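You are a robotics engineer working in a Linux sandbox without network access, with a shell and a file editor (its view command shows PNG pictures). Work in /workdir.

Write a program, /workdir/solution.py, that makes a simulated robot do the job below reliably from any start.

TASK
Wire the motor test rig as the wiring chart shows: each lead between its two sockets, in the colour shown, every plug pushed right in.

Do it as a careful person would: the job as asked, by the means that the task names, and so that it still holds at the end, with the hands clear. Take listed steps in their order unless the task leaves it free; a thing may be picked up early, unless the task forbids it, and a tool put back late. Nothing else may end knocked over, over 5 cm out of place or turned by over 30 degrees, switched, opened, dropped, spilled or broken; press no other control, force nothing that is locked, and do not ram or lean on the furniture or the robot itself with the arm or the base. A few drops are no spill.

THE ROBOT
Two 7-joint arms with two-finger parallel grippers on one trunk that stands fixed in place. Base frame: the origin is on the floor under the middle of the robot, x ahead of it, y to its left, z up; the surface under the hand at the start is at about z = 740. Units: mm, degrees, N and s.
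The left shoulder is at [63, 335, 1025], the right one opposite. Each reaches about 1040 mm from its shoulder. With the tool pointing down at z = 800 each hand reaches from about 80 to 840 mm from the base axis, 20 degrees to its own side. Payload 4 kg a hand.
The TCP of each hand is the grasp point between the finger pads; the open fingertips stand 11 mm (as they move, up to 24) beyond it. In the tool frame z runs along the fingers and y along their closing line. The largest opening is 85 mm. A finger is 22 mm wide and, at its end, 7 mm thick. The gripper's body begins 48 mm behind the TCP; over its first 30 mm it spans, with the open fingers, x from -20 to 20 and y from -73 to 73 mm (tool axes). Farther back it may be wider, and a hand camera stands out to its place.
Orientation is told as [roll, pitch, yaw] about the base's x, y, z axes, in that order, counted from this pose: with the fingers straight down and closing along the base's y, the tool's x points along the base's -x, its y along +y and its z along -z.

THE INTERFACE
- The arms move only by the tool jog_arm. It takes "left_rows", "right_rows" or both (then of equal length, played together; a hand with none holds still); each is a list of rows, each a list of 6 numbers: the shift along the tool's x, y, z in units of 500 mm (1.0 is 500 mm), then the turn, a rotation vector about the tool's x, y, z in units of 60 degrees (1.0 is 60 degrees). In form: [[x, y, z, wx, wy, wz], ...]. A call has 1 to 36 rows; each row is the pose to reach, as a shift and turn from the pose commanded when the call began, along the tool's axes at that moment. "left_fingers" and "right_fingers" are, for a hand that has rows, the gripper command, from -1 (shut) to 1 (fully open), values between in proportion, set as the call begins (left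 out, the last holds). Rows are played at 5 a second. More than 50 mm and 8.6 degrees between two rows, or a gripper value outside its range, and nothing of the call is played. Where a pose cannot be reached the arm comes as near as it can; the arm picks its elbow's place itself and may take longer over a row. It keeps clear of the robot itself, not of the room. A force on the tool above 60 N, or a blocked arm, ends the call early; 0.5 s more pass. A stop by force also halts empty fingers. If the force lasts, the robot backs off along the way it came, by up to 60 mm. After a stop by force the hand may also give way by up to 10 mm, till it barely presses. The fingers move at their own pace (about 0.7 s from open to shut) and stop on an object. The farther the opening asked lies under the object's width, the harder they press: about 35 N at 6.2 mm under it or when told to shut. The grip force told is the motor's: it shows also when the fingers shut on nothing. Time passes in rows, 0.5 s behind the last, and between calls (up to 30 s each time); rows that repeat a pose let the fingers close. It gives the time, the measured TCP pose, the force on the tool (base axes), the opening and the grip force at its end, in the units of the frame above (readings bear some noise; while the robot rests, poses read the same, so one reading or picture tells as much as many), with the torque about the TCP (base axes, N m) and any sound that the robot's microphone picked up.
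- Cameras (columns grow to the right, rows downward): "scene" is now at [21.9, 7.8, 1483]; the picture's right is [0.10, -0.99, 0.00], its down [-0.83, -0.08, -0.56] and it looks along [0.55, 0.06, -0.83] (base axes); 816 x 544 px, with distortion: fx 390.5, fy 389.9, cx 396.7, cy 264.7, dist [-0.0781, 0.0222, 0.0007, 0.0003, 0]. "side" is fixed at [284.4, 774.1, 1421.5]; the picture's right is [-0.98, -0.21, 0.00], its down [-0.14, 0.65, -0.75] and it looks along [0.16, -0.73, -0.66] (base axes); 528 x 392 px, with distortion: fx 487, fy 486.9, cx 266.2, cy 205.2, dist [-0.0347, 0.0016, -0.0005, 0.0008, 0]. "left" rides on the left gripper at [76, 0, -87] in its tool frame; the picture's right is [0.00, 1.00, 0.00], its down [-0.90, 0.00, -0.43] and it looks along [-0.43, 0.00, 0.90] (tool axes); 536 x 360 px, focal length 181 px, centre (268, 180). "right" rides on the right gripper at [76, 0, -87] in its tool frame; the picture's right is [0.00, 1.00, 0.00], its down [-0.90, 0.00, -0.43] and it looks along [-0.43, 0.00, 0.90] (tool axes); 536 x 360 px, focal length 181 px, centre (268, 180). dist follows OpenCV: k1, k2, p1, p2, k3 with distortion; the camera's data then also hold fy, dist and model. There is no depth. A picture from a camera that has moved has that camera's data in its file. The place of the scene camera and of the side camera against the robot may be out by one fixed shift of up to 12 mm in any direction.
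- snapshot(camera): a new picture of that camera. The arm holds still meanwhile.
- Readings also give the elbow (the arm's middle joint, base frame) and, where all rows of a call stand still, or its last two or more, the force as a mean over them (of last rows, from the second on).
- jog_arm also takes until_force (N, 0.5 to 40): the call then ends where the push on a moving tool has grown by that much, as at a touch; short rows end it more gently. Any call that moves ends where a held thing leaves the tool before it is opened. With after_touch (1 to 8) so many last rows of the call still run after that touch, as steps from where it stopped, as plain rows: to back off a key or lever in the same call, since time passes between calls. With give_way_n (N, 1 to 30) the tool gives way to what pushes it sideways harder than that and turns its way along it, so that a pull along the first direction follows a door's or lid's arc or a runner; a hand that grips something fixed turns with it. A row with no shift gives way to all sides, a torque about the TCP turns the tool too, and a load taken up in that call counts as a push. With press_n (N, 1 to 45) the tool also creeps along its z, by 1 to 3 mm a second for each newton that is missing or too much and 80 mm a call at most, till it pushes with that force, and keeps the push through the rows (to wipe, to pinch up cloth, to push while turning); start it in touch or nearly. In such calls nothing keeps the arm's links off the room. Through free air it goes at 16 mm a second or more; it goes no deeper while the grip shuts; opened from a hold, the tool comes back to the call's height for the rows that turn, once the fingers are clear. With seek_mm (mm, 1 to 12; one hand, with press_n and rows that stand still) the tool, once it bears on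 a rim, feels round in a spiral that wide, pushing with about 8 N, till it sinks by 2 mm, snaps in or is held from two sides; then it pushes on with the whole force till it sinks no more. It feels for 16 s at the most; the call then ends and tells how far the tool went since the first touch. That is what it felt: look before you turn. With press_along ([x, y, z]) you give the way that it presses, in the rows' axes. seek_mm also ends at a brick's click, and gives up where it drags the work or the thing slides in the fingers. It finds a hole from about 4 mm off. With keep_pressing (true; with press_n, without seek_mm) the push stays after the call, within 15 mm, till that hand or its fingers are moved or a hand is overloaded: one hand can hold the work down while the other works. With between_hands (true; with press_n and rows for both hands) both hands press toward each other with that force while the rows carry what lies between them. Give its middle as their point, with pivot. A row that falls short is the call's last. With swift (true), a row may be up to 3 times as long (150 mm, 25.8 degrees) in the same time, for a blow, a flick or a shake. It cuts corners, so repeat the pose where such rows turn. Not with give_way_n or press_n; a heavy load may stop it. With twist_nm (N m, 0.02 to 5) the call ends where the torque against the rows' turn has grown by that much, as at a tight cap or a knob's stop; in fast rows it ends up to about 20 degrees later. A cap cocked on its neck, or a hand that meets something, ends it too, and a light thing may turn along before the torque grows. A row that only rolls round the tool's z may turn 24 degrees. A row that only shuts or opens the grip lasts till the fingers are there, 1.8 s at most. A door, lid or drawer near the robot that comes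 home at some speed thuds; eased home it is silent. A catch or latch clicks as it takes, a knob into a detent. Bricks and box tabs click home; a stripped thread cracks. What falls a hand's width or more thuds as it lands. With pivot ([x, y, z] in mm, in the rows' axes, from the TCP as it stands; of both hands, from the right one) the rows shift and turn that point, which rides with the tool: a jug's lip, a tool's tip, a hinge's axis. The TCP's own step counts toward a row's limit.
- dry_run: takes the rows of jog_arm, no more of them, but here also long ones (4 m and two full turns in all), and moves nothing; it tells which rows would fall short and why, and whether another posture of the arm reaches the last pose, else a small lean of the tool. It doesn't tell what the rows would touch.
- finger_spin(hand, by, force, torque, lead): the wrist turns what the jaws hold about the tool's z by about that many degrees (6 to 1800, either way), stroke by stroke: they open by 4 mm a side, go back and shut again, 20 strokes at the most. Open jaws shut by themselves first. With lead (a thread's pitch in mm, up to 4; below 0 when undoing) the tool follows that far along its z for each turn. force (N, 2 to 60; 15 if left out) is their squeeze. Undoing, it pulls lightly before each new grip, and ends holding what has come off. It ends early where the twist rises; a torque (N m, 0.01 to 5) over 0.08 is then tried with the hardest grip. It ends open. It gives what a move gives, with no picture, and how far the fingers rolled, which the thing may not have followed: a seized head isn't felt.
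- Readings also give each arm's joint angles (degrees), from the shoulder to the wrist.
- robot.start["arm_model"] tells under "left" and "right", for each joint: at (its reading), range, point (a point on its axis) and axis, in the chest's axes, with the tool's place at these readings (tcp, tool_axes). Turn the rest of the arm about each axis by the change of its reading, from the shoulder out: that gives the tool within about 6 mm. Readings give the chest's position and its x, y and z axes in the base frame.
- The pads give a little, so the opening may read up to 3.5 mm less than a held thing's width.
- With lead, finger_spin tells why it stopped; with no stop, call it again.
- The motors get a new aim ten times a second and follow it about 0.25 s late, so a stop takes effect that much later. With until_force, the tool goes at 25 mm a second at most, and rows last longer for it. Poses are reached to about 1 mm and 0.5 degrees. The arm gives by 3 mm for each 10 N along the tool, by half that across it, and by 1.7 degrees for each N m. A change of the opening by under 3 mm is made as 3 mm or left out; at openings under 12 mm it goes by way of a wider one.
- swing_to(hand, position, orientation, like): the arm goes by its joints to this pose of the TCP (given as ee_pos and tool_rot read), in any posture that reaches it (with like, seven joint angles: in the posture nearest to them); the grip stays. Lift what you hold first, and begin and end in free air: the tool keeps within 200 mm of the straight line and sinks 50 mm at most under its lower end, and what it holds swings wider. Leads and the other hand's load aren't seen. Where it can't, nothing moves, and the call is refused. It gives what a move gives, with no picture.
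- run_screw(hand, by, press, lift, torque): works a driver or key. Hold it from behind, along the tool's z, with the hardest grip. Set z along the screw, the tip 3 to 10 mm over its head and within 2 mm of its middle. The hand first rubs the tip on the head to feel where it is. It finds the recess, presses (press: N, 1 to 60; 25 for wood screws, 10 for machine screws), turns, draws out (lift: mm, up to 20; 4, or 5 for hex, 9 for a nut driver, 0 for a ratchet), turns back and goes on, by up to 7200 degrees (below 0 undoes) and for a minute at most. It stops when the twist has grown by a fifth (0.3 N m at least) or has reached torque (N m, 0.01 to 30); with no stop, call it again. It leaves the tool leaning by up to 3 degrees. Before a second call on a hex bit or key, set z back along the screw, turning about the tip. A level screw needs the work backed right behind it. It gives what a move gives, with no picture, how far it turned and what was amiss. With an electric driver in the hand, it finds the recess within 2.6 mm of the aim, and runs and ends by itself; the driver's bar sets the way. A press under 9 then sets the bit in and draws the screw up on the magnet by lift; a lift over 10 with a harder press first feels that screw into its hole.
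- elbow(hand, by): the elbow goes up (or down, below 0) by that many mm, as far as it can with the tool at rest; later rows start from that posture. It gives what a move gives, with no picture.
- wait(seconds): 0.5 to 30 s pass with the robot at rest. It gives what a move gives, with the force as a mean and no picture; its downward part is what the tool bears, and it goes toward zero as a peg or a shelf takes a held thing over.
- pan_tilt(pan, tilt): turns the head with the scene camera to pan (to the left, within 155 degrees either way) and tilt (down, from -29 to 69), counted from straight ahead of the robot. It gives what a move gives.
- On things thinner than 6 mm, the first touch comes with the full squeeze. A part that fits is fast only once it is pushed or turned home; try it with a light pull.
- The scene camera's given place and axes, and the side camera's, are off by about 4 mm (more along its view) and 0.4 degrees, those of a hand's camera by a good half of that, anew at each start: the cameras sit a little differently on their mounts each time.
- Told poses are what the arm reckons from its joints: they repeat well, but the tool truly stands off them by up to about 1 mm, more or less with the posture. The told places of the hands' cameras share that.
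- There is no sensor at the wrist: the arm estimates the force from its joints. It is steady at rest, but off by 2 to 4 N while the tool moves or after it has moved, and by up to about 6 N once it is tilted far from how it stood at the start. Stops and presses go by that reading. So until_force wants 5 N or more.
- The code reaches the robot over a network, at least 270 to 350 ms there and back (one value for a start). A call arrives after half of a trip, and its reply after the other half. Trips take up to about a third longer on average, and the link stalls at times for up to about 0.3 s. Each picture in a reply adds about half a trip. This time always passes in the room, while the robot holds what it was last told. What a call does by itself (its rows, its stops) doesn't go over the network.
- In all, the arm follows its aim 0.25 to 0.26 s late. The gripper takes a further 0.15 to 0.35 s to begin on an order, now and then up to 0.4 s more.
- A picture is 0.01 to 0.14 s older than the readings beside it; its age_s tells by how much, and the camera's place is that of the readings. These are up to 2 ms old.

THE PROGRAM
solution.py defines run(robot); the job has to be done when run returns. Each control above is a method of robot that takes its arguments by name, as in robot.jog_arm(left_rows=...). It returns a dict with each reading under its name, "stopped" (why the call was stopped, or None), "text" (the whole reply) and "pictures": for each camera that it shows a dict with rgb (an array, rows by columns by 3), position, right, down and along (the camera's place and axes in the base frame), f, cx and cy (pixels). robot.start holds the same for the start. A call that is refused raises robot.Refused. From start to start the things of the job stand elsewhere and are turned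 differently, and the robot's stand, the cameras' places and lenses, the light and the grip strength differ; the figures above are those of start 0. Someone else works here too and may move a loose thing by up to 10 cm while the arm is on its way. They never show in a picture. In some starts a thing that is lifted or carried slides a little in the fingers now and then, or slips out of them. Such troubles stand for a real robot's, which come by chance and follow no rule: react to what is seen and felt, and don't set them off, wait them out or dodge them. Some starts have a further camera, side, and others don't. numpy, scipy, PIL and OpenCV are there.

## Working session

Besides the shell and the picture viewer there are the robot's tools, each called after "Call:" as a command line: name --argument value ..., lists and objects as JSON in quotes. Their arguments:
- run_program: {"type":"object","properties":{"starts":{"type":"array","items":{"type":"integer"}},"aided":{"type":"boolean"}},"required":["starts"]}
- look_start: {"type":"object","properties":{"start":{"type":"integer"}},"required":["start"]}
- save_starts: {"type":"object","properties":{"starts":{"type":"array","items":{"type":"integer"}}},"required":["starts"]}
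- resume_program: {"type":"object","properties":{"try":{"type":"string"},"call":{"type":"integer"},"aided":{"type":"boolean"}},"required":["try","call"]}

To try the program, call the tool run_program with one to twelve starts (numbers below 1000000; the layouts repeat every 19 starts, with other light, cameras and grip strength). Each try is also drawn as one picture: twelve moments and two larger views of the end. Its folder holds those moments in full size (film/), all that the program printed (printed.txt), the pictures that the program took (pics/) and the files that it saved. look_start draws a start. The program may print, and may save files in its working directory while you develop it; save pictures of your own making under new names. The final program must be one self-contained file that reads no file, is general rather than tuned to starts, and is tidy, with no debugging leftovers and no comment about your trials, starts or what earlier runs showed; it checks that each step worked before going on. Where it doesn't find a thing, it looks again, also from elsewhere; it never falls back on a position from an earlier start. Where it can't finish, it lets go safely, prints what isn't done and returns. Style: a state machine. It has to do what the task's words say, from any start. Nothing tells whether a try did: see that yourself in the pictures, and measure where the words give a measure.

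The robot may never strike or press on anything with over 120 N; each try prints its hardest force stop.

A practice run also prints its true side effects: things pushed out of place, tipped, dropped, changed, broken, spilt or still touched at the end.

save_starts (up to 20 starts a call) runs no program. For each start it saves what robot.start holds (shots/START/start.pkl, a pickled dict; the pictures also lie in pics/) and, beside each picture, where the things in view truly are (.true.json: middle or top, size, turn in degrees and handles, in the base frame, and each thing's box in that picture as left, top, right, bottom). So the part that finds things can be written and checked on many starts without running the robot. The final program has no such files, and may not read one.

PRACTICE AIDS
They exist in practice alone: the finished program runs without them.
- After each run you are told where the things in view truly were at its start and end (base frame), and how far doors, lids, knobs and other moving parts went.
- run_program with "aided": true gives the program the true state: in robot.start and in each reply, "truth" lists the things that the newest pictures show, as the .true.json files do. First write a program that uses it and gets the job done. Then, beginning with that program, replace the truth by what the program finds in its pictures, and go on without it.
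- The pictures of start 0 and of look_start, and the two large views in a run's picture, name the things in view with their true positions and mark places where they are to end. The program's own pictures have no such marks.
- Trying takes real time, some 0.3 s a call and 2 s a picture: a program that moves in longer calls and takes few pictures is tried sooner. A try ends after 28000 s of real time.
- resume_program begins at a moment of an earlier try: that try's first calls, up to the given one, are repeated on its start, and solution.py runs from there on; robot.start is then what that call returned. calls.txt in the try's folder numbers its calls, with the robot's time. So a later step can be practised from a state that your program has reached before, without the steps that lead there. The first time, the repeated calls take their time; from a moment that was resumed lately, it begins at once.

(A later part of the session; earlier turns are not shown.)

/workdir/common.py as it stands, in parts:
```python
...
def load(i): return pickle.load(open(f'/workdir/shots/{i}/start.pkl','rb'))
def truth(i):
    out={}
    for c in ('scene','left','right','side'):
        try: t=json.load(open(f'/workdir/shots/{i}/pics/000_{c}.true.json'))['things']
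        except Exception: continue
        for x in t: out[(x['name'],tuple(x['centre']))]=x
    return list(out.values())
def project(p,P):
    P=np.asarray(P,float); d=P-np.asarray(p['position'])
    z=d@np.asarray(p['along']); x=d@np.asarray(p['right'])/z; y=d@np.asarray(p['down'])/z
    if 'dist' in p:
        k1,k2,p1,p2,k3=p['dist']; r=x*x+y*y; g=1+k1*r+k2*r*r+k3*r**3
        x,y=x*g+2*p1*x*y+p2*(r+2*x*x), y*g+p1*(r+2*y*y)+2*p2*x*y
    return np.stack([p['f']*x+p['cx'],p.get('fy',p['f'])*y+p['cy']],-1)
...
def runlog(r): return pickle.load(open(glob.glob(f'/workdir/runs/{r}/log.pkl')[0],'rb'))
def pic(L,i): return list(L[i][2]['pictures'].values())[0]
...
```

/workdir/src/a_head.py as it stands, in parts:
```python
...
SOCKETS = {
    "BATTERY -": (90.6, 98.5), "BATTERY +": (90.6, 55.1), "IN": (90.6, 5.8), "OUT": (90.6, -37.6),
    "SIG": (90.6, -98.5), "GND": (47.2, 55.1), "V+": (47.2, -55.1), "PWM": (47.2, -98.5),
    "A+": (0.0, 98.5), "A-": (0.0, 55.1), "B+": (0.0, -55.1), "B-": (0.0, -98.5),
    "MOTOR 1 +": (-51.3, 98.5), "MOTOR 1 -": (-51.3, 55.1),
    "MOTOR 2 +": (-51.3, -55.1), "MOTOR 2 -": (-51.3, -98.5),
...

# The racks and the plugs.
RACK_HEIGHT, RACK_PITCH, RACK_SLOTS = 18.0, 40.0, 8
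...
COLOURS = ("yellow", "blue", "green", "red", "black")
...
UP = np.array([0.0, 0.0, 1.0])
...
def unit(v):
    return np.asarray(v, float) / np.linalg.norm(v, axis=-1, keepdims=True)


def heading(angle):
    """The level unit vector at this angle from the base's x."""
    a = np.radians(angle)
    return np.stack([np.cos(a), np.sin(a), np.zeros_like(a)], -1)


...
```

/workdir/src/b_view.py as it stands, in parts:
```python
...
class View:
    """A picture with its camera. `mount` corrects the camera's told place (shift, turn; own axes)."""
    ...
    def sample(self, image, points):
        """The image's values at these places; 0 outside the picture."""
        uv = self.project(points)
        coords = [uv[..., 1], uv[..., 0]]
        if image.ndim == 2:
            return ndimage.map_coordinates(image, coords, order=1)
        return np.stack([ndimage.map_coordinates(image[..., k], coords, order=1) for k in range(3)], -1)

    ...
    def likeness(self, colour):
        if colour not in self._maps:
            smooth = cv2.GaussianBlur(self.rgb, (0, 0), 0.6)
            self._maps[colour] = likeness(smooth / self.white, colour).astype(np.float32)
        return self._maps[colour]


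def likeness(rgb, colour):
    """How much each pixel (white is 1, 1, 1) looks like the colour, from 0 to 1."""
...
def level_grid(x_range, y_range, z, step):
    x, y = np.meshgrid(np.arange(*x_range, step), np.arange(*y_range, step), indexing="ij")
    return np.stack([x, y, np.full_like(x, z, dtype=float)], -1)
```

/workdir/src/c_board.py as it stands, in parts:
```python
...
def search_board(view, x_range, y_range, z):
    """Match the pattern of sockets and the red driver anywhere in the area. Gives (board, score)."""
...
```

View /workdir/v/a.png

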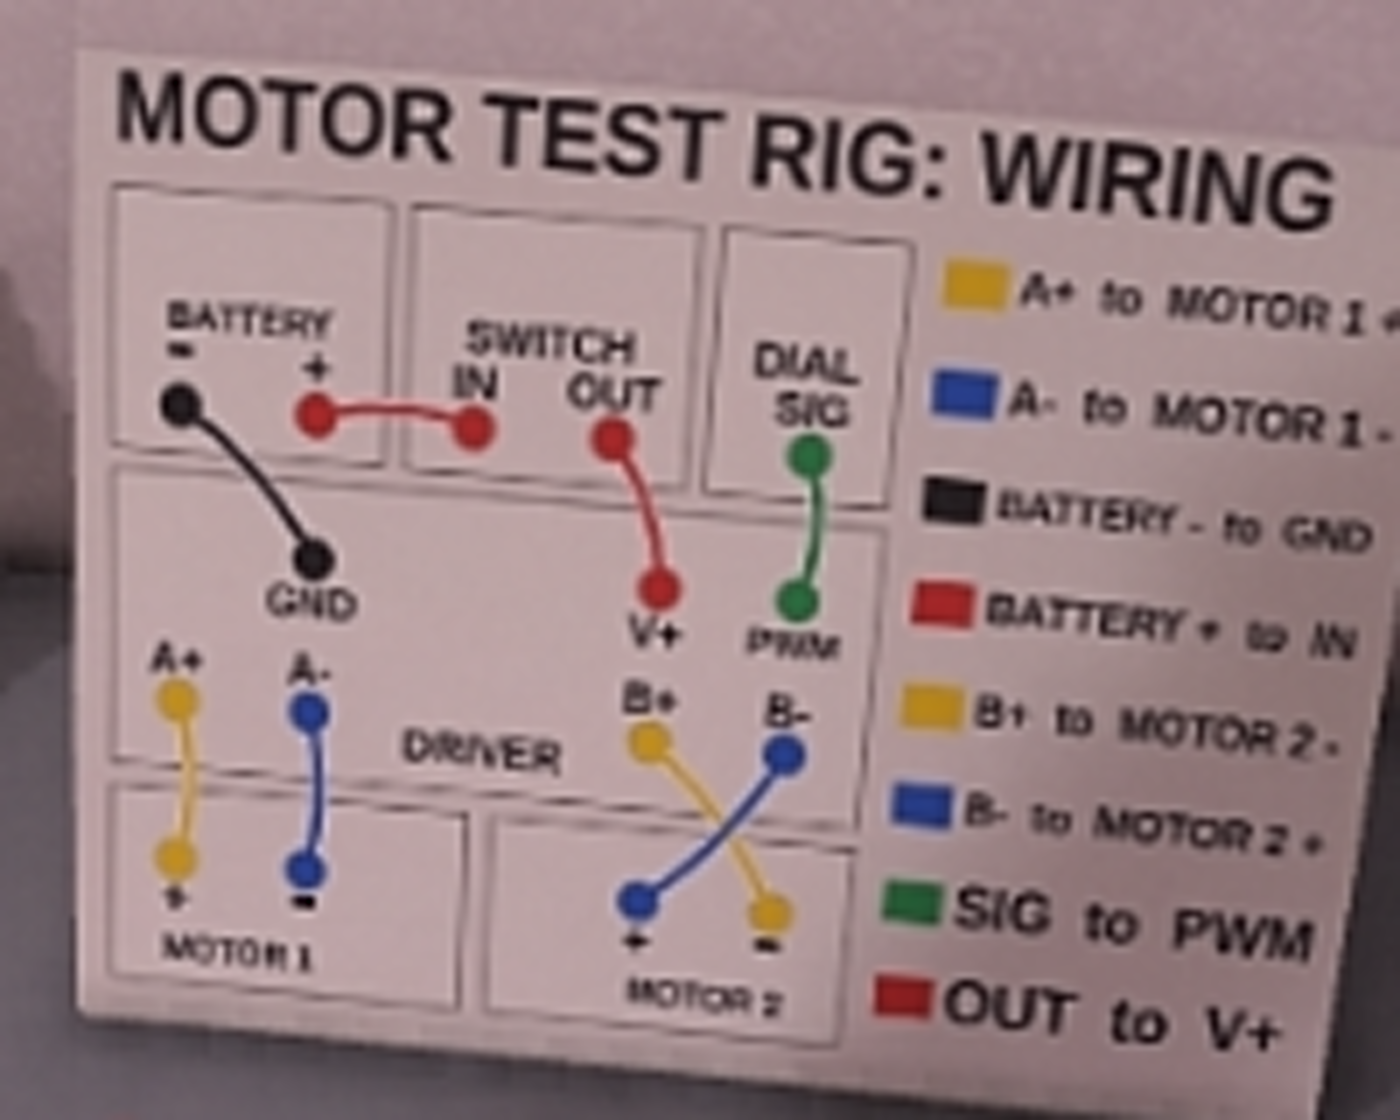

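```bash
cd /workdir; cat > t4.py <<'E'
from common import *
exec(''.join(open(f'src/{n}.py').read() for n in ('a_head','b_view','c_board','d_plugs')))
L=runlog('005_start5'); v=View(pic(L,3))
D={"BATTERY -":(180,405),"BATTERY +":(316,416),"IN":(473,428),"OUT":(610,439),"SIG":(808,455),"GND":(313,559),"V+":(659,589),"PWM":(797,601),"A+":(177,700),"A-":(309,711),"B+":(649,743),"B-":(784,755),"MOTOR 1 +":(175,859),"MOTOR 1 -":(305,870),"MOTOR 2 +":(637,902),"MOTOR 2 -":(769,914)}
f=lambda p:(np.array(p,float)+.5)/7-.5+[300,30]
px=f(list(D.values())); S=np.array([SOCKETS[k] for k in D])
def place(x,s,u):
    up=np.cos(np.radians(x[3]))*UP+np.sin(np.radians(x[3]))*heading(x[2])
    return np.array([x[0],x[1],740])+np.outer(s,up)+np.outer(u,heading(x[2]+90))
def res(x):
    return np.r_[(v.project(place(x,x[4]+S[:,0]*x[5],S[:,1]*x[6]))-px).ravel(),(v.project(place(x,[0,x[8],x[8]],[x[7],x[7],x[9]]))-f([(78,1014),(78,47),(1455,152)])).ravel()[[0,1,2,3,4]]]
r=least_squares(res,[750,150,0,20,80,.8,.8,110,250,-200]); print(r.x.round(2),np.abs(r.fun).max())
print(search_board(v,(200,950),(-500,500),775)[0].pose)
E
python3 t4.py
```

```text
[ 755.78  202.38    0.77   30.7   108.92    1.02    1.02  134.84  304.67
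 -284.68] 0.24671066019880072
[454. 110. 775.   6.]
```

```bash
cd /workdir; cat > src/c2_chart.py <<'E'
# --------------------------------------------------------------------------------------- the chart

class Chart:
    """The leaning card. Its drawing repeats the board's sockets; x, y lie on the table below its middle."""

    def __init__(self, x, y, z, yaw, lean=CHART_LEAN):
        self.foot, self.yaw, self.lean = np.array([x, y, z], float), float(yaw), float(lean)
        self.slope = np.cos(np.radians(lean)) * UP + np.sin(np.radians(lean)) * heading(yaw)

    def place(self, local):
        local = np.asarray(local, float) * CHART_SCALE
        return self.foot + (local[..., :1] + CHART_RISE) * self.slope + local[..., 1:2] * heading(self.yaw + 90)

    def clearance(self, points):
        """How far the points lie in front of the card."""
        return (np.asarray(points, float) - self.foot) @ np.cross(self.slope, heading(self.yaw + 90))


def ink_dots(view, chart, local, step):
    """A map of dot-sized marks on the card."""
    paper = view.sample(view.rgb.min(2), chart.place(local)).astype(np.float32) + 5
    size = int(22 / step) | 1
    ink = 1 - paper / cv2.morphologyEx(paper, cv2.MORPH_CLOSE, np.ones((size, size)))
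    size = int(7 / step) | 1
    return cv2.morphologyEx(np.clip(ink, 0, 0.65), cv2.MORPH_OPEN, np.ones((size, size))) / 0.65


def search_chart(view, board):
    """Find the chart behind the board. None unless every dot of its drawing shows."""
    step, dots = 2.5, np.array(list(SOCKETS.values()))
    local = level_grid((-200, 260), (-450, 450), 0, step)[..., :2]
    best = (-np.inf,)
    for behind in range(140, 420, 45):
        for yaw in range(-32, 33, 4):
            chart = Chart(board.origin[0] + behind, board.origin[1], board.table, yaw)
            ink = cv2.blur(ink_dots(view, chart, local, step), (3, 3))
            score = sum(ndimage.shift(ink, -np.round(dot / step), order=0) for dot in dots)
            i = np.unravel_index(np.argmax(score), score.shape)
            if score[i] > best[0]:
                best = (score[i], chart, local[i])
    _, chart, shift = best
    patch = level_grid((-20, 20.1), (-20, 20.1), 0, 1.0)[..., :2]
    middles = []
    for dot in dots + shift:
        weight = ink_dots(view, chart, dot + patch, 1.0) ** 2 * (np.linalg.norm(patch, axis=-1) < 10)
        if weight.sum() < 35:
            return None
        middles.append(dot + (weight[..., None] * patch).sum((0, 1)) / weight.sum())
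    pixels = view.project(chart.place(middles))

    def misfit(x):
        error = view.project(Chart(x[0], x[1], board.table, x[2], x[3]).place(dots)) - pixels
        return np.r_[error.ravel(), (x[3] - CHART_LEAN) / 2]

    fit = least_squares(misfit, [*chart.foot[:2], chart.yaw, CHART_LEAN], loss="soft_l1")
    return Chart(*fit.x[:2], board.table, *fit.x[2:]) if np.abs(fit.fun).max() < 2.0 else None


def read_chart(view, chart):
    """The drawn wires as (colour, socket, socket), or None unless all sockets pair up clearly."""
    paper = view.sample(view.rgb, chart.place(level_grid((-70, 110), (-110, 110), 0, 4.0)[..., :2]))
    white = np.median(paper.reshape(-1, 3), axis=0)
    core = level_grid((-2, 2.1), (-2, 2.1), 0, 2.0)[..., :2].reshape(-1, 2)
    shade, colour_of = {}, {}
    for name, dot in SOCKETS.items():
        shade[name] = view.sample(view.rgb, chart.place(dot + core)).mean(0) / white
        match = [likeness(shade[name], colour) for colour in COLOURS]
        if max(match) < 0.4:
            return None
        colour_of[name] = COLOURS[int(np.argmax(match))]

    def line_strength(a, b):
        """How well some gently bowed line of their colour joins two dots."""
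        start, span = np.array(SOCKETS[a]), np.subtract(SOCKETS[b], SOCKETS[a])
        length, across = np.linalg.norm(span), unit([-span[1], span[0]])
        t = np.linspace(9 / length, 1 - 9 / length, 24)[:, None]
        bows = np.linspace(-0.2, 0.2, 33)[:, None, None] * length * 4 * t * (1 - t) * across
        ink = 1 - view.sample(view.rgb, chart.place(start + t * span + bows)) / white
        tint = 1 - shade[a]
        amount = ink @ tint / (tint @ tint) - np.linalg.norm(np.cross(ink, unit(tint)), axis=-1)
        return np.percentile(amount, 30, axis=1).max()

    names = list(SOCKETS)
    pairs = [(line_strength(a, b), a, b) for i, a in enumerate(names) for b in names[:i]
             if colour_of[a] == colour_of[b]]
    wires, free = [], set(names)
    for strength, a, b in sorted(pairs, reverse=True):
        if strength > 0.2 and {a, b} <= free:
            wires.append((colour_of[a], a, b))
            free -= {a, b}
    return None if free else wires


E
python3 - <<'E'
s=open('/workdir/src/a_head.py').read()
s=s.replace("""# The racks and the plugs.""","""# The chart: how it leans back, and the size and height (along the card) of its drawing of the board.
CHART_LEAN, CHART_SCALE, CHART_RISE = 30.0, 1.01, 107.5

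# The racks and the plugs.""")
open('/workdir/src/a_head.py','w').write(s)
E
cat > t4.py <<'E'
from common import *
import time
exec(''.join(open(f'src/{n}.py').read() for n in ('a_head','b_view','c_board','c2_chart','d_plugs')))
ref=None
for i in list(range(35))+[39,53,58,72]:
    d=load(i); y=[t for t in truth(i) if t['name']=='yellow plug'][0]['centre']; 
    v=View(d['pictures']['scene']); b,s=search_board(v,(200,950),(-500,500),775); t=time.time()
    c=search_chart(v,b)
    if c is None: print(i,'none'); continue
    w=read_chart(v,c); w=w and sorted(w); ref=ref or w
    print(i,(c.foot-[y[0],y[1]-175,0]).round(),round(c.yaw),round(c.lean,1),w and w==ref,round(time.time()-t,1),c.clearance([[y[0]+280,y[1],843],[y[0]+280,y[1]-350,843]]).round())
print(ref)
E
python3 t4.py
```

```text
0 [337.  58. 740.] 2 30.3 True 4.1 [ 97. 109.]
1 [351. 105. 740.] 3 30.0 True 3.4 [110. 125.]
2 none
3 [375. 112. 740.] 5 30.1 True 3.4 [130. 154.]
4 [357. 177. 740.] -7 29.7 True 3.5 [117.  80.]
5 [383.  97. 740.] 1 29.2 None 3.9 [139. 144.]
6 [357.  52. 740.] 2 29.5 True 3.8 [114. 124.]
7 [327. -41. 740.] 8 31.2 True 3.9 [ 67. 109.]
8 [367. 172. 740.] 2 29.5 True 3.9 [127. 136.]
9 none
10 [380. -16. 740.] -4 30.9 True 3.7 [151. 129.]
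11 [373.  17. 740.] -11 29.9 True 3.9 [156.  99.]
12 [379.  60. 740.] -5 30.6 True 4.0 [146. 120.]
13 none
14 [375. 189. 740.] -14 30.0 True 3.6 [129.  57.]
15 [384. -21. 740.] 4 29.9 True 3.8 [129. 151.]
16 [397.  78. 740.] -5 29.2 True 3.8 [159. 134.]
17 [419.  49. 740.] -1 29.1 True 3.9 [174. 167.]
18 [379.  71. 740.] -2 30.1 True 4.0 [140. 131.]
19 [343.  57. 740.] 1 30.1 True 4.1 [105. 108.]
20 [353. 103. 740.] 3 29.3 True 3.7 [111. 127.]
21 none
22 [382. 106. 740.] 4 29.5 True 3.9 [135. 155.]
23 none
24 [380.  95. 740.] 1 29.6 True 4.0 [136. 142.]
25 [349.  50. 740.] 3 31.3 True 4.0 [108. 122.]
26 [356. -36. 740.] 8 29.5 True 4.0 [ 91. 133.]
27 [361. 162. 740.] 2 29.9 True 4.1 [121. 131.]
28 none
29 [397. -12. 740.] -4 29.6 True 3.9 [164. 143.]
30 [376.  18. 740.] -11 29.7 True 4.0 [160. 101.]
31 [386.  57. 740.] -5 30.2 True 3.9 [151. 127.]
32 none
33 none
34 [372. -20. 740.] 4 30.1 True 4.6 [120. 141.]
39 [339. 102. 740.] 3 30.5 True 4.1 [100. 115.]
53 [392. -16. 740.] 4 28.8 True 3.8 [135. 157.]
58 [342.  95. 740.] 3 31.0 True 3.5 [103. 117.]
72 [383. -15. 740.] 4 29.5 True 3.6 [129. 149.]
[('black', 'GND', 'BATTERY -'), ('blue', 'MOTOR 1 -', 'A-'), ('blue', 'MOTOR 2 +', 'B-'), ('green', 'PWM', 'SIG'), ('red', 'IN', 'BATTERY +'), ('red', 'V+', 'OUT'), ('yellow', 'MOTOR 1 +', 'A+'), ('yellow', 'MOTOR 2 -', 'B+')]
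```

```bash
cd /workdir && ls -la . src && cat common.py && cat src/a_head.py src/b_view.py
```

```text
.:
total 80
drwxr-xr-x  8 agent agent  4096 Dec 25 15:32 .
drwxr-xr-x 22 root  root   4096 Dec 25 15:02 ..
-rw-r--r--  1 agent agent  1911 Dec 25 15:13 base.py
-rw-r--r--  1 agent agent  1948 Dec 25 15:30 common.py
drwxr-xr-x  2 agent agent  4096 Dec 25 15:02 pics
drwxr-xr-x  8 agent agent  4096 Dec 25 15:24 runs
drwxr-xr-x 41 agent agent  4096 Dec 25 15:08 shots
-rw-r--r--  1 agent agent 22345 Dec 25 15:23 solution.py
drwxr-xr-x  2 agent agent  4096 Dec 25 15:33 src
drwxr-xr-x  3 agent agent  4096 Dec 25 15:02 start0
-rw-r--r--  1 agent agent  2456 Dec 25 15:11 t1.py
-rw-r--r--  1 agent agent  1763 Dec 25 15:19 t2.py
-rw-r--r--  1 agent agent   499 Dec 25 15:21 t3.py
-rw-r--r--  1 agent agent   676 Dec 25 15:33 t4.py
drwxr-xr-x  2 agent agent  4096 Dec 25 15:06 v

src:
total 48
drwxr-xr-x 2 agent agent 4096 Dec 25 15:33 .
drwxr-xr-x 8 agent agent 4096 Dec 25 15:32 ..
-rw-r--r-- 1 agent agent 2404 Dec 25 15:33 a_head.py
-rw-r--r-- 1 agent agent 3681 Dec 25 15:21 b_view.py
-rw-r--r-- 1 agent agent 4587 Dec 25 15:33 c2_chart.py
-rw-r--r-- 1 agent agent 5177 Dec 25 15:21 c_board.py
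-rw-r--r-- 1 agent agent 3534 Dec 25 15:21 d_plugs.py
-rw-r--r-- 1 agent agent 1022 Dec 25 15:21 dev.py
-rw-r--r-- 1 agent agent 2860 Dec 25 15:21 e_hand.py
-rw-r--r-- 1 agent agent 3826 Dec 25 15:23 v1_main.py
import pickle, json, numpy as np, cv2
def load(i): return pickle.load(open(f'/workdir/shots/{i}/start.pkl','rb'))
def truth(i):
    out={}
    for c in ('scene','left','right','side'):
        try: t=json.load(open(f'/workdir/shots/{i}/pics/000_{c}.true.json'))['things']
        except Exception: continue
        for x in t: out[(x['name'],tuple(x['centre']))]=x
    return list(out.values())
def project(p,P):
    P=np.asarray(P,float); d=P-np.asarray(p['position'])
    z=d@np.asarray(p['along']); x=d@np.asarray(p['right'])/z; y=d@np.asarray(p['down'])/z
    if 'dist' in p:
        k1,k2,p1,p2,k3=p['dist']; r=x*x+y*y; g=1+k1*r+k2*r*r+k3*r**3
        x,y=x*g+2*p1*x*y+p2*(r+2*x*x), y*g+p1*(r+2*y*y)+2*p2*x*y
    return np.stack([p['f']*x+p['cx'],p.get('fy',p['f'])*y+p['cy']],-1)
def warp(p,o,u,v,w,h):
    a,b=np.meshgrid(np.arange(w),np.arange(h))
    P=np.asarray(o)+a[...,None]*np.asarray(u)+b[...,None]*np.asarray(v)
    m=project(p,P).astype(np.float32)
    return cv2.remap(np.ascontiguousarray(p['rgb']),m[...,0],m[...,1],cv2.INTER_CUBIC)
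import glob
def runlog(r): return pickle.load(open(glob.glob(f'/workdir/runs/{r}/log.pkl')[0],'rb'))
def pic(L,i): return list(L[i][2]['pictures'].values())[0]
def sheet(ims,cols,name='a'):
    h=max(i.shape[0] for i in ims); w=max(i.shape[1] for i in ims)
    ims=[np.pad(i,((0,h-i.shape[0]),(0,w-i.shape[1]),(0,0))) for i in ims]
    while len(ims)%cols: ims.append(ims[0]*0)
    cv2.imwrite(f'/workdir/v/{name}.png',np.vstack([np.hstack(ims[k:k+cols]) for k in range(0,len(ims),cols)])[...,::-1])
def crop(L,i,box=(148,110,388,270),z=2,label=None):
    a=pic(L,i)['rgb']
    if box: a=a[box[1]:box[3],box[0]:box[2]]
    a=np.clip(a*min(1.8,235/np.percentile(a,99)),0,255).astype(np.uint8)
    a=cv2.resize(a,None,fx=z,fy=z,interpolation=cv2.INTER_CUBIC); cv2.putText(a,str(label or i),(4,16),0,.55,(0,255,255),2); return a
def snaps(L): return [i for i,l in enumerate(L) if l[0]=='snapshot']
"""Wire the motor test rig as its wiring chart shows.

Lengths are mm, angles degrees, and places are in the robot's base frame unless said otherwise.
"""
import cv2
import numpy as np
from scipy import ndimage
from scipy.optimize import least_squares
from scipy.spatial.transform import Rotation

# The rig's board: sockets as (away from the user, to the left), from the middle of the driver's row.
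SOCKETS = {
    "BATTERY -": (90.6, 98.5), "BATTERY +": (90.6, 55.1), "IN": (90.6, 5.8), "OUT": (90.6, -37.6),
    "SIG": (90.6, -98.5), "GND": (47.2, 55.1), "V+": (47.2, -55.1), "PWM": (47.2, -98.5),
    "A+": (0.0, 98.5), "A-": (0.0, 55.1), "B+": (0.0, -55.1), "B-": (0.0, -98.5),
    "MOTOR 1 +": (-51.3, 98.5), "MOTOR 1 -": (-51.3, 55.1),
    "MOTOR 2 +": (-51.3, -55.1), "MOTOR 2 -": (-51.3, -98.5),
}
DRIVER = (27.0, 0.0)            # middle of the red driver module
RING_RADIUS = 6.9               # the grey ring round a socket
BOARD_HEIGHT = 35.0
TABLE_GUESS = 740.0

# The chart: how it leans back, and the size and height (along the card) of its drawing of the board.
CHART_LEAN, CHART_SCALE, CHART_RISE = 30.0, 1.01, 107.5

# The racks and the plugs.
RACK_HEIGHT, RACK_PITCH, RACK_SLOTS = 18.0, 40.0, 8
PLUG_RADIUS, BODY_LENGTH, PIN_LENGTH = 6.5, 32.0, 15.0
COLOURS = ("yellow", "blue", "green", "red", "black")

# The gripper.
FINGER_REACH = 22.5             # nearly shut fingertips, beyond the TCP
GRIP_DEPTH = 18.0               # how much of a plug's body the pads cover
GRIP_OPENING = 27.0
CAMERA_IN_TOOL = np.array([76.0, 0.0, -87.0])

UP = np.array([0.0, 0.0, 1.0])
TOOL_DOWN = np.diag([-1.0, 1.0, -1.0])


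def unit(v):
    return np.asarray(v, float) / np.linalg.norm(v, axis=-1, keepdims=True)


def heading(angle):
    """The level unit vector at this angle from the base's x."""
    a = np.radians(angle)
    return np.stack([np.cos(a), np.sin(a), np.zeros_like(a)], -1)


def bearing(v):
    return float(np.degrees(np.arctan2(v[1], v[0])))


def turn(axis, angle):
    return Rotation.from_rotvec(np.asarray(axis, float) * angle, degrees=True).as_matrix()


def tool_axes(yaw, pitch=0.0, roll=0.0):
    """The tool's axes as columns. A positive pitch lifts the camera's side away from the table."""
    return Rotation.from_euler("xyz", [roll, pitch, yaw], degrees=True).as_matrix() @ TOOL_DOWN


def ramp(x, low, high):
    return np.clip((x - low) / (high - low), 0.0, 1.0)


# ---------------------------------------------------------------------------------------- pictures

class View:
    """A picture with its camera. `mount` corrects the camera's told place (shift, turn; own axes)."""

    def __init__(self, picture, mount=np.zeros(6), white=None):
        self.picture = picture
        self.rgb = np.asarray(picture["rgb"], np.float32)
        self.white = white
        self._maps = {}
        self.set_mount(mount)

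    def set_mount(self, mount):
        told = np.stack([self.picture[k] for k in ("right", "down", "along")], 1)
        self.position = np.asarray(self.picture["position"], float) + told @ mount[:3]
        self.axes = told @ Rotation.from_rotvec(mount[3:], degrees=True).as_matrix()

    def project(self, points):
        p = self.picture
        d = (np.asarray(points, float) - self.position) @ self.axes
        depth = np.maximum(d[..., 2], 1e-3)
        x, y = np.clip(d[..., 0] / depth, -3, 3), np.clip(d[..., 1] / depth, -3, 3)
        if p.get("dist") is not None:
            k1, k2, p1, p2, k3 = p["dist"]
            r = x * x + y * y
            gain = 1 + k1 * r + k2 * r ** 2 + k3 * r ** 3
            x, y = (x * gain + 2 * p1 * x * y + p2 * (r + 2 * x * x),
                    y * gain + p1 * (r + 2 * y * y) + 2 * p2 * x * y)
        return np.stack([p["f"] * x + p["cx"], p.get("fy", p["f"]) * y + p["cy"]], -1)

    def on_level(self, pixels, z):
        """Where the rays of a hand camera's pixels meet the level z."""
        p = self.picture
        xy = (np.asarray(pixels, float) - [p["cx"], p["cy"]]) / p["f"]
        rays = np.concatenate([xy, np.ones_like(xy[..., :1])], -1) @ self.axes.T
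        return self.position + rays * ((z - self.position[2]) / rays[..., 2:])

    def sees(self, points, margin=2):
        uv = self.project(points)
        size = np.array(self.rgb.shape[1::-1])
        return np.all((uv >= margin) & (uv < size - margin - 1), -1)

    def sample(self, image, points):
        """The image's values at these places; 0 outside the picture."""
        uv = self.project(points)
        coords = [uv[..., 1], uv[..., 0]]
        if image.ndim == 2:
            return ndimage.map_coordinates(image, coords, order=1)
        return np.stack([ndimage.map_coordinates(image[..., k], coords, order=1) for k in range(3)], -1)

    @property
    def grey(self):
        if "grey" not in self._maps:
            self._maps["grey"] = self.rgb.mean(2)
        return self._maps["grey"]

    def likeness(self, colour):
        if colour not in self._maps:
            smooth = cv2.GaussianBlur(self.rgb, (0, 0), 0.6)
            self._maps[colour] = likeness(smooth / self.white, colour).astype(np.float32)
        return self._maps[colour]


def likeness(rgb, colour):
    """How much each pixel (white is 1, 1, 1) looks like the colour, from 0 to 1."""
    r, g, b = rgb[..., 0], rgb[..., 1], rgb[..., 2]
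    top = np.maximum(np.maximum(r, g), b)
    scale = top + 0.04
    if colour == "yellow":
        return ramp((np.minimum(r, g) - b) / scale, 0.22, 0.45)
    if colour == "red":
        return ramp((r - np.maximum(g, b)) / scale, 0.25, 0.5) * ramp(np.abs(g - b) / scale, 0.3, 0.15)
    if colour == "blue":
        return ramp((b - np.maximum(r, g)) / scale, 0.12, 0.3)
    if colour == "green":
        return ramp((g - np.maximum(r, b)) / scale, 0.08, 0.28)
    spread = top - np.minimum(np.minimum(r, g), b)
    return ramp(top, 0.5, 0.28) * ramp(spread, 0.14, 0.07)


def level_grid(x_range, y_range, z, step):
    x, y = np.meshgrid(np.arange(*x_range, step), np.arange(*y_range, step), indexing="ij")
    return np.stack([x, y, np.full_like(x, z, dtype=float)], -1)
```

```bash
cd /workdir && cat src/c_board.py src/c2_chart.py
```

```text
# --------------------------------------------------------------------------------------- the board

class Board:
    """The pose of the board's top."""

    def __init__(self, x, y, z, yaw):
        self.origin, self.yaw = np.array([x, y, z], float), float(yaw)

    @property
    def pose(self):
        return np.r_[self.origin, self.yaw]

    @property
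    def table(self):
        return self.origin[2] - BOARD_HEIGHT

    def place(self, local):
        local = np.asarray(local, float)
        return self.origin + local[..., :1] * heading(self.yaw) + local[..., 1:2] * heading(self.yaw + 90)

    def local(self, points):
        d = np.asarray(points, float) - self.origin
        return np.stack([d @ heading(self.yaw), d @ heading(self.yaw + 90), d[..., 2]], -1)

    def socket(self, name):
        return self.place(SOCKETS[name])


def search_board(view, x_range, y_range, z):
    """Match the pattern of sockets and the red driver anywhere in the area. Gives (board, score)."""
    step = 2.0
    grid = level_grid(x_range, y_range, z, step)
    rgb = view.sample(view.rgb, grid).astype(np.float32) + 8
    grey = np.log(rgb.mean(2))
    around = cv2.morphologyEx(cv2.blur(grey, (2, 2)), cv2.MORPH_CLOSE, np.ones((9, 9)), anchor=(4, 4))
    spots = np.clip(around - cv2.blur(grey, (5, 5)), 0, 0.4) / 0.4
    spots = spots - cv2.blur(spots, (13, 13))
    red = cv2.blur(ramp((rgb[..., 0] - rgb[..., 1:].max(2)) / rgb[..., 0], 0.3, 0.5), (19, 19))
    marks = [(spots, at, 1.0) for at in SOCKETS.values()] + [(red, DRIVER, 5.0)]
    best = (-np.inf, None)
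    for yaw in np.arange(-30, 30.1, 1.5):
        frame, score = Board(0, 0, 0, yaw), 0
        for image, at, weight in marks:
            shift = np.round(frame.place(at)[:2] / step)
            score = score + weight * ndimage.shift(image, -shift, order=0)
        i = np.unravel_index(np.argmax(score), score.shape)
        if score[i] > best[0]:
            best = (score[i], Board(*grid[i], yaw))
    return best[1], float(best[0])


def find_ring(view, guess):
    """The pixel of the middle of the socket ring near the guess, or None if no clean ring is there."""
    spokes = heading(np.arange(0, 360, 10.0))
    design = np.c_[spokes[:, :2], np.ones(len(spokes))]
    middle = np.array(guess, float)
    for reach in (3.6, 2.6, 2.0, 2.0):
        radii = RING_RADIUS + np.arange(-reach, reach + 0.01, 0.25)
        points = middle + spokes[:, None] * radii[None, :, None]
        if not view.sees(points).all():
            return None
        profile = ndimage.gaussian_filter1d(view.sample(view.grey, points), 1.0, axis=1)
        rise = np.diff(profile, axis=1)
        near_peak = np.abs(np.arange(rise.shape[1]) - rise.argmax(1)[:, None]) <= 4
        weight = np.clip(rise - 0.5 * rise.max(1, keepdims=True), 0, None) * near_peak
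        edge = (weight * (radii[1:] + radii[:-1]) / 2).sum(1) / (weight.sum(1) + 1e-9)
        good = np.ones(len(spokes), bool)
        for _ in range(3):
            fit = np.linalg.lstsq(design[good], edge[good], rcond=None)[0]
            error = np.abs(edge - design @ fit)
            good = error < max(0.25, 2.5 * np.median(error))
        middle[:2] += fit[:2]
    contrast = np.median(profile[:, 2] / (profile[:, -1] + 1e-9))
    if (error < 0.4).sum() < 28 or abs(fit[2] - RING_RADIUS) > 0.6 or not 0.4 < contrast < 0.87:
        return None
    return view.project(middle)


def find_rings(view, board):
    found = {name: find_ring(view, board.socket(name)) for name in SOCKETS}
    return {name: pixel for name, pixel in found.items() if pixel is not None}


def fit_board(view, rings, board, free_height=False):
    """Move the board so that its sockets fall on the rings that were found."""
    local = np.array([SOCKETS[name] for name in rings])
    pixels = np.array(list(rings.values()))
    slack = np.array([20.0, 20.0, 20.0 if free_height else 0.4, 1.0])

    def misfit(pose):
        error = view.project(Board(*pose).place(local)) - pixels
        return np.r_[error.ravel() / 0.15, (pose - board.pose) / slack]

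    return Board(*least_squares(misfit, board.pose, loss="soft_l1").x)


def calibrate(views, rings, board):
    """Find how a hand camera sits on its mount, and the board, from views in different attitudes."""
    def misfit(x):
        pose, errors = Board(*x[6:10]), [x[:3] / 3.0, x[3:6] / 0.3, x[10:] / 0.3]
        for view, found, wobble in zip(views, rings, x[10:].reshape(-1, 3)):
            view.set_mount(x[:6])
            if found:
                places = pose.place([SOCKETS[name] for name in found]) + wobble
                errors.append((view.project(places) - np.array(list(found.values()))).ravel() / 0.12)
        return np.concatenate(errors)

    x = least_squares(misfit, np.r_[np.zeros(6), board.pose, np.zeros(3 * len(views))], loss="soft_l1").x
    misfit(x)
    return x[:6], Board(*x[6:10])


def paper_white(view, board, names):
    """The colour of the board's white print round these sockets."""
    points = np.array([board.socket(name) for name in names])[:, None] + 10 * heading(np.arange(0, 360, 20.0))
    return np.percentile(view.sample(view.rgb, points).reshape(-1, 3), 70, axis=0)


# --------------------------------------------------------------------------------------- the chart

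class Chart:
    """The leaning card. Its drawing repeats the board's sockets; x, y lie on the table below its middle."""

    def __init__(self, x, y, z, yaw, lean=CHART_LEAN):
        self.foot, self.yaw, self.lean = np.array([x, y, z], float), float(yaw), float(lean)
        self.slope = np.cos(np.radians(lean)) * UP + np.sin(np.radians(lean)) * heading(yaw)

    def place(self, local):
        local = np.asarray(local, float) * CHART_SCALE
        return self.foot + (local[..., :1] + CHART_RISE) * self.slope + local[..., 1:2] * heading(self.yaw + 90)

    def clearance(self, points):
        """How far the points lie in front of the card."""
        return (np.asarray(points, float) - self.foot) @ np.cross(self.slope, heading(self.yaw + 90))


def ink_dots(view, chart, local, step):
    """A map of dot-sized marks on the card."""
    paper = view.sample(view.rgb.min(2), chart.place(local)).astype(np.float32) + 5
    size = int(22 / step) | 1
    ink = 1 - paper / cv2.morphologyEx(paper, cv2.MORPH_CLOSE, np.ones((size, size)))
    size = int(7 / step) | 1
    return cv2.morphologyEx(np.clip(ink, 0, 0.65), cv2.MORPH_OPEN, np.ones((size, size))) / 0.65


def search_chart(view, board):
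    """Find the chart behind the board. None unless every dot of its drawing shows."""
    step, dots = 2.5, np.array(list(SOCKETS.values()))
    local = level_grid((-200, 260), (-450, 450), 0, step)[..., :2]
    best = (-np.inf,)
    for behind in range(140, 420, 45):
        for yaw in range(-32, 33, 4):
            chart = Chart(board.origin[0] + behind, board.origin[1], board.table, yaw)
            ink = cv2.blur(ink_dots(view, chart, local, step), (3, 3))
            score = sum(ndimage.shift(ink, -np.round(dot / step), order=0) for dot in dots)
            i = np.unravel_index(np.argmax(score), score.shape)
            if score[i] > best[0]:
                best = (score[i], chart, local[i])
    _, chart, shift = best
    patch = level_grid((-20, 20.1), (-20, 20.1), 0, 1.0)[..., :2]
    middles = []
    for dot in dots + shift:
        weight = ink_dots(view, chart, dot + patch, 1.0) ** 2 * (np.linalg.norm(patch, axis=-1) < 10)
        if weight.sum() < 35:
            return None
        middles.append(dot + (weight[..., None] * patch).sum((0, 1)) / weight.sum())
    pixels = view.project(chart.place(middles))

    def misfit(x):
        error = view.project(Chart(x[0], x[1], board.table, x[2], x[3]).place(dots)) - pixels
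        return np.r_[error.ravel(), (x[3] - CHART_LEAN) / 2]

    fit = least_squares(misfit, [*chart.foot[:2], chart.yaw, CHART_LEAN], loss="soft_l1")
    return Chart(*fit.x[:2], board.table, *fit.x[2:]) if np.abs(fit.fun).max() < 2.0 else None


def read_chart(view, chart):
    """The drawn wires as (colour, socket, socket), or None unless all sockets pair up clearly."""
    paper = view.sample(view.rgb, chart.place(level_grid((-70, 110), (-110, 110), 0, 4.0)[..., :2]))
    white = np.median(paper.reshape(-1, 3), axis=0)
    core = level_grid((-2, 2.1), (-2, 2.1), 0, 2.0)[..., :2].reshape(-1, 2)
    shade, colour_of = {}, {}
    for name, dot in SOCKETS.items():
        shade[name] = view.sample(view.rgb, chart.place(dot + core)).mean(0) / white
        match = [likeness(shade[name], colour) for colour in COLOURS]
        if max(match) < 0.4:
            return None
        colour_of[name] = COLOURS[int(np.argmax(match))]

    def line_strength(a, b):
        """How well some gently bowed line of their colour joins two dots."""
        start, span = np.array(SOCKETS[a]), np.subtract(SOCKETS[b], SOCKETS[a])
        length, across = np.linalg.norm(span), unit([-span[1], span[0]])
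        t = np.linspace(9 / length, 1 - 9 / length, 24)[:, None]
        bows = np.linspace(-0.2, 0.2, 33)[:, None, None] * length * 4 * t * (1 - t) * across
        ink = 1 - view.sample(view.rgb, chart.place(start + t * span + bows)) / white
        tint = 1 - shade[a]
        amount = ink @ tint / (tint @ tint) - np.linalg.norm(np.cross(ink, unit(tint)), axis=-1)
        return np.percentile(amount, 30, axis=1).max()

    names = list(SOCKETS)
    pairs = [(line_strength(a, b), a, b) for i, a in enumerate(names) for b in names[:i]
             if colour_of[a] == colour_of[b]]
    wires, free = [], set(names)
    for strength, a, b in sorted(pairs, reverse=True):
        if strength > 0.2 and {a, b} <= free:
            wires.append((colour_of[a], a, b))
            free -= {a, b}
    return None if free else wires
```

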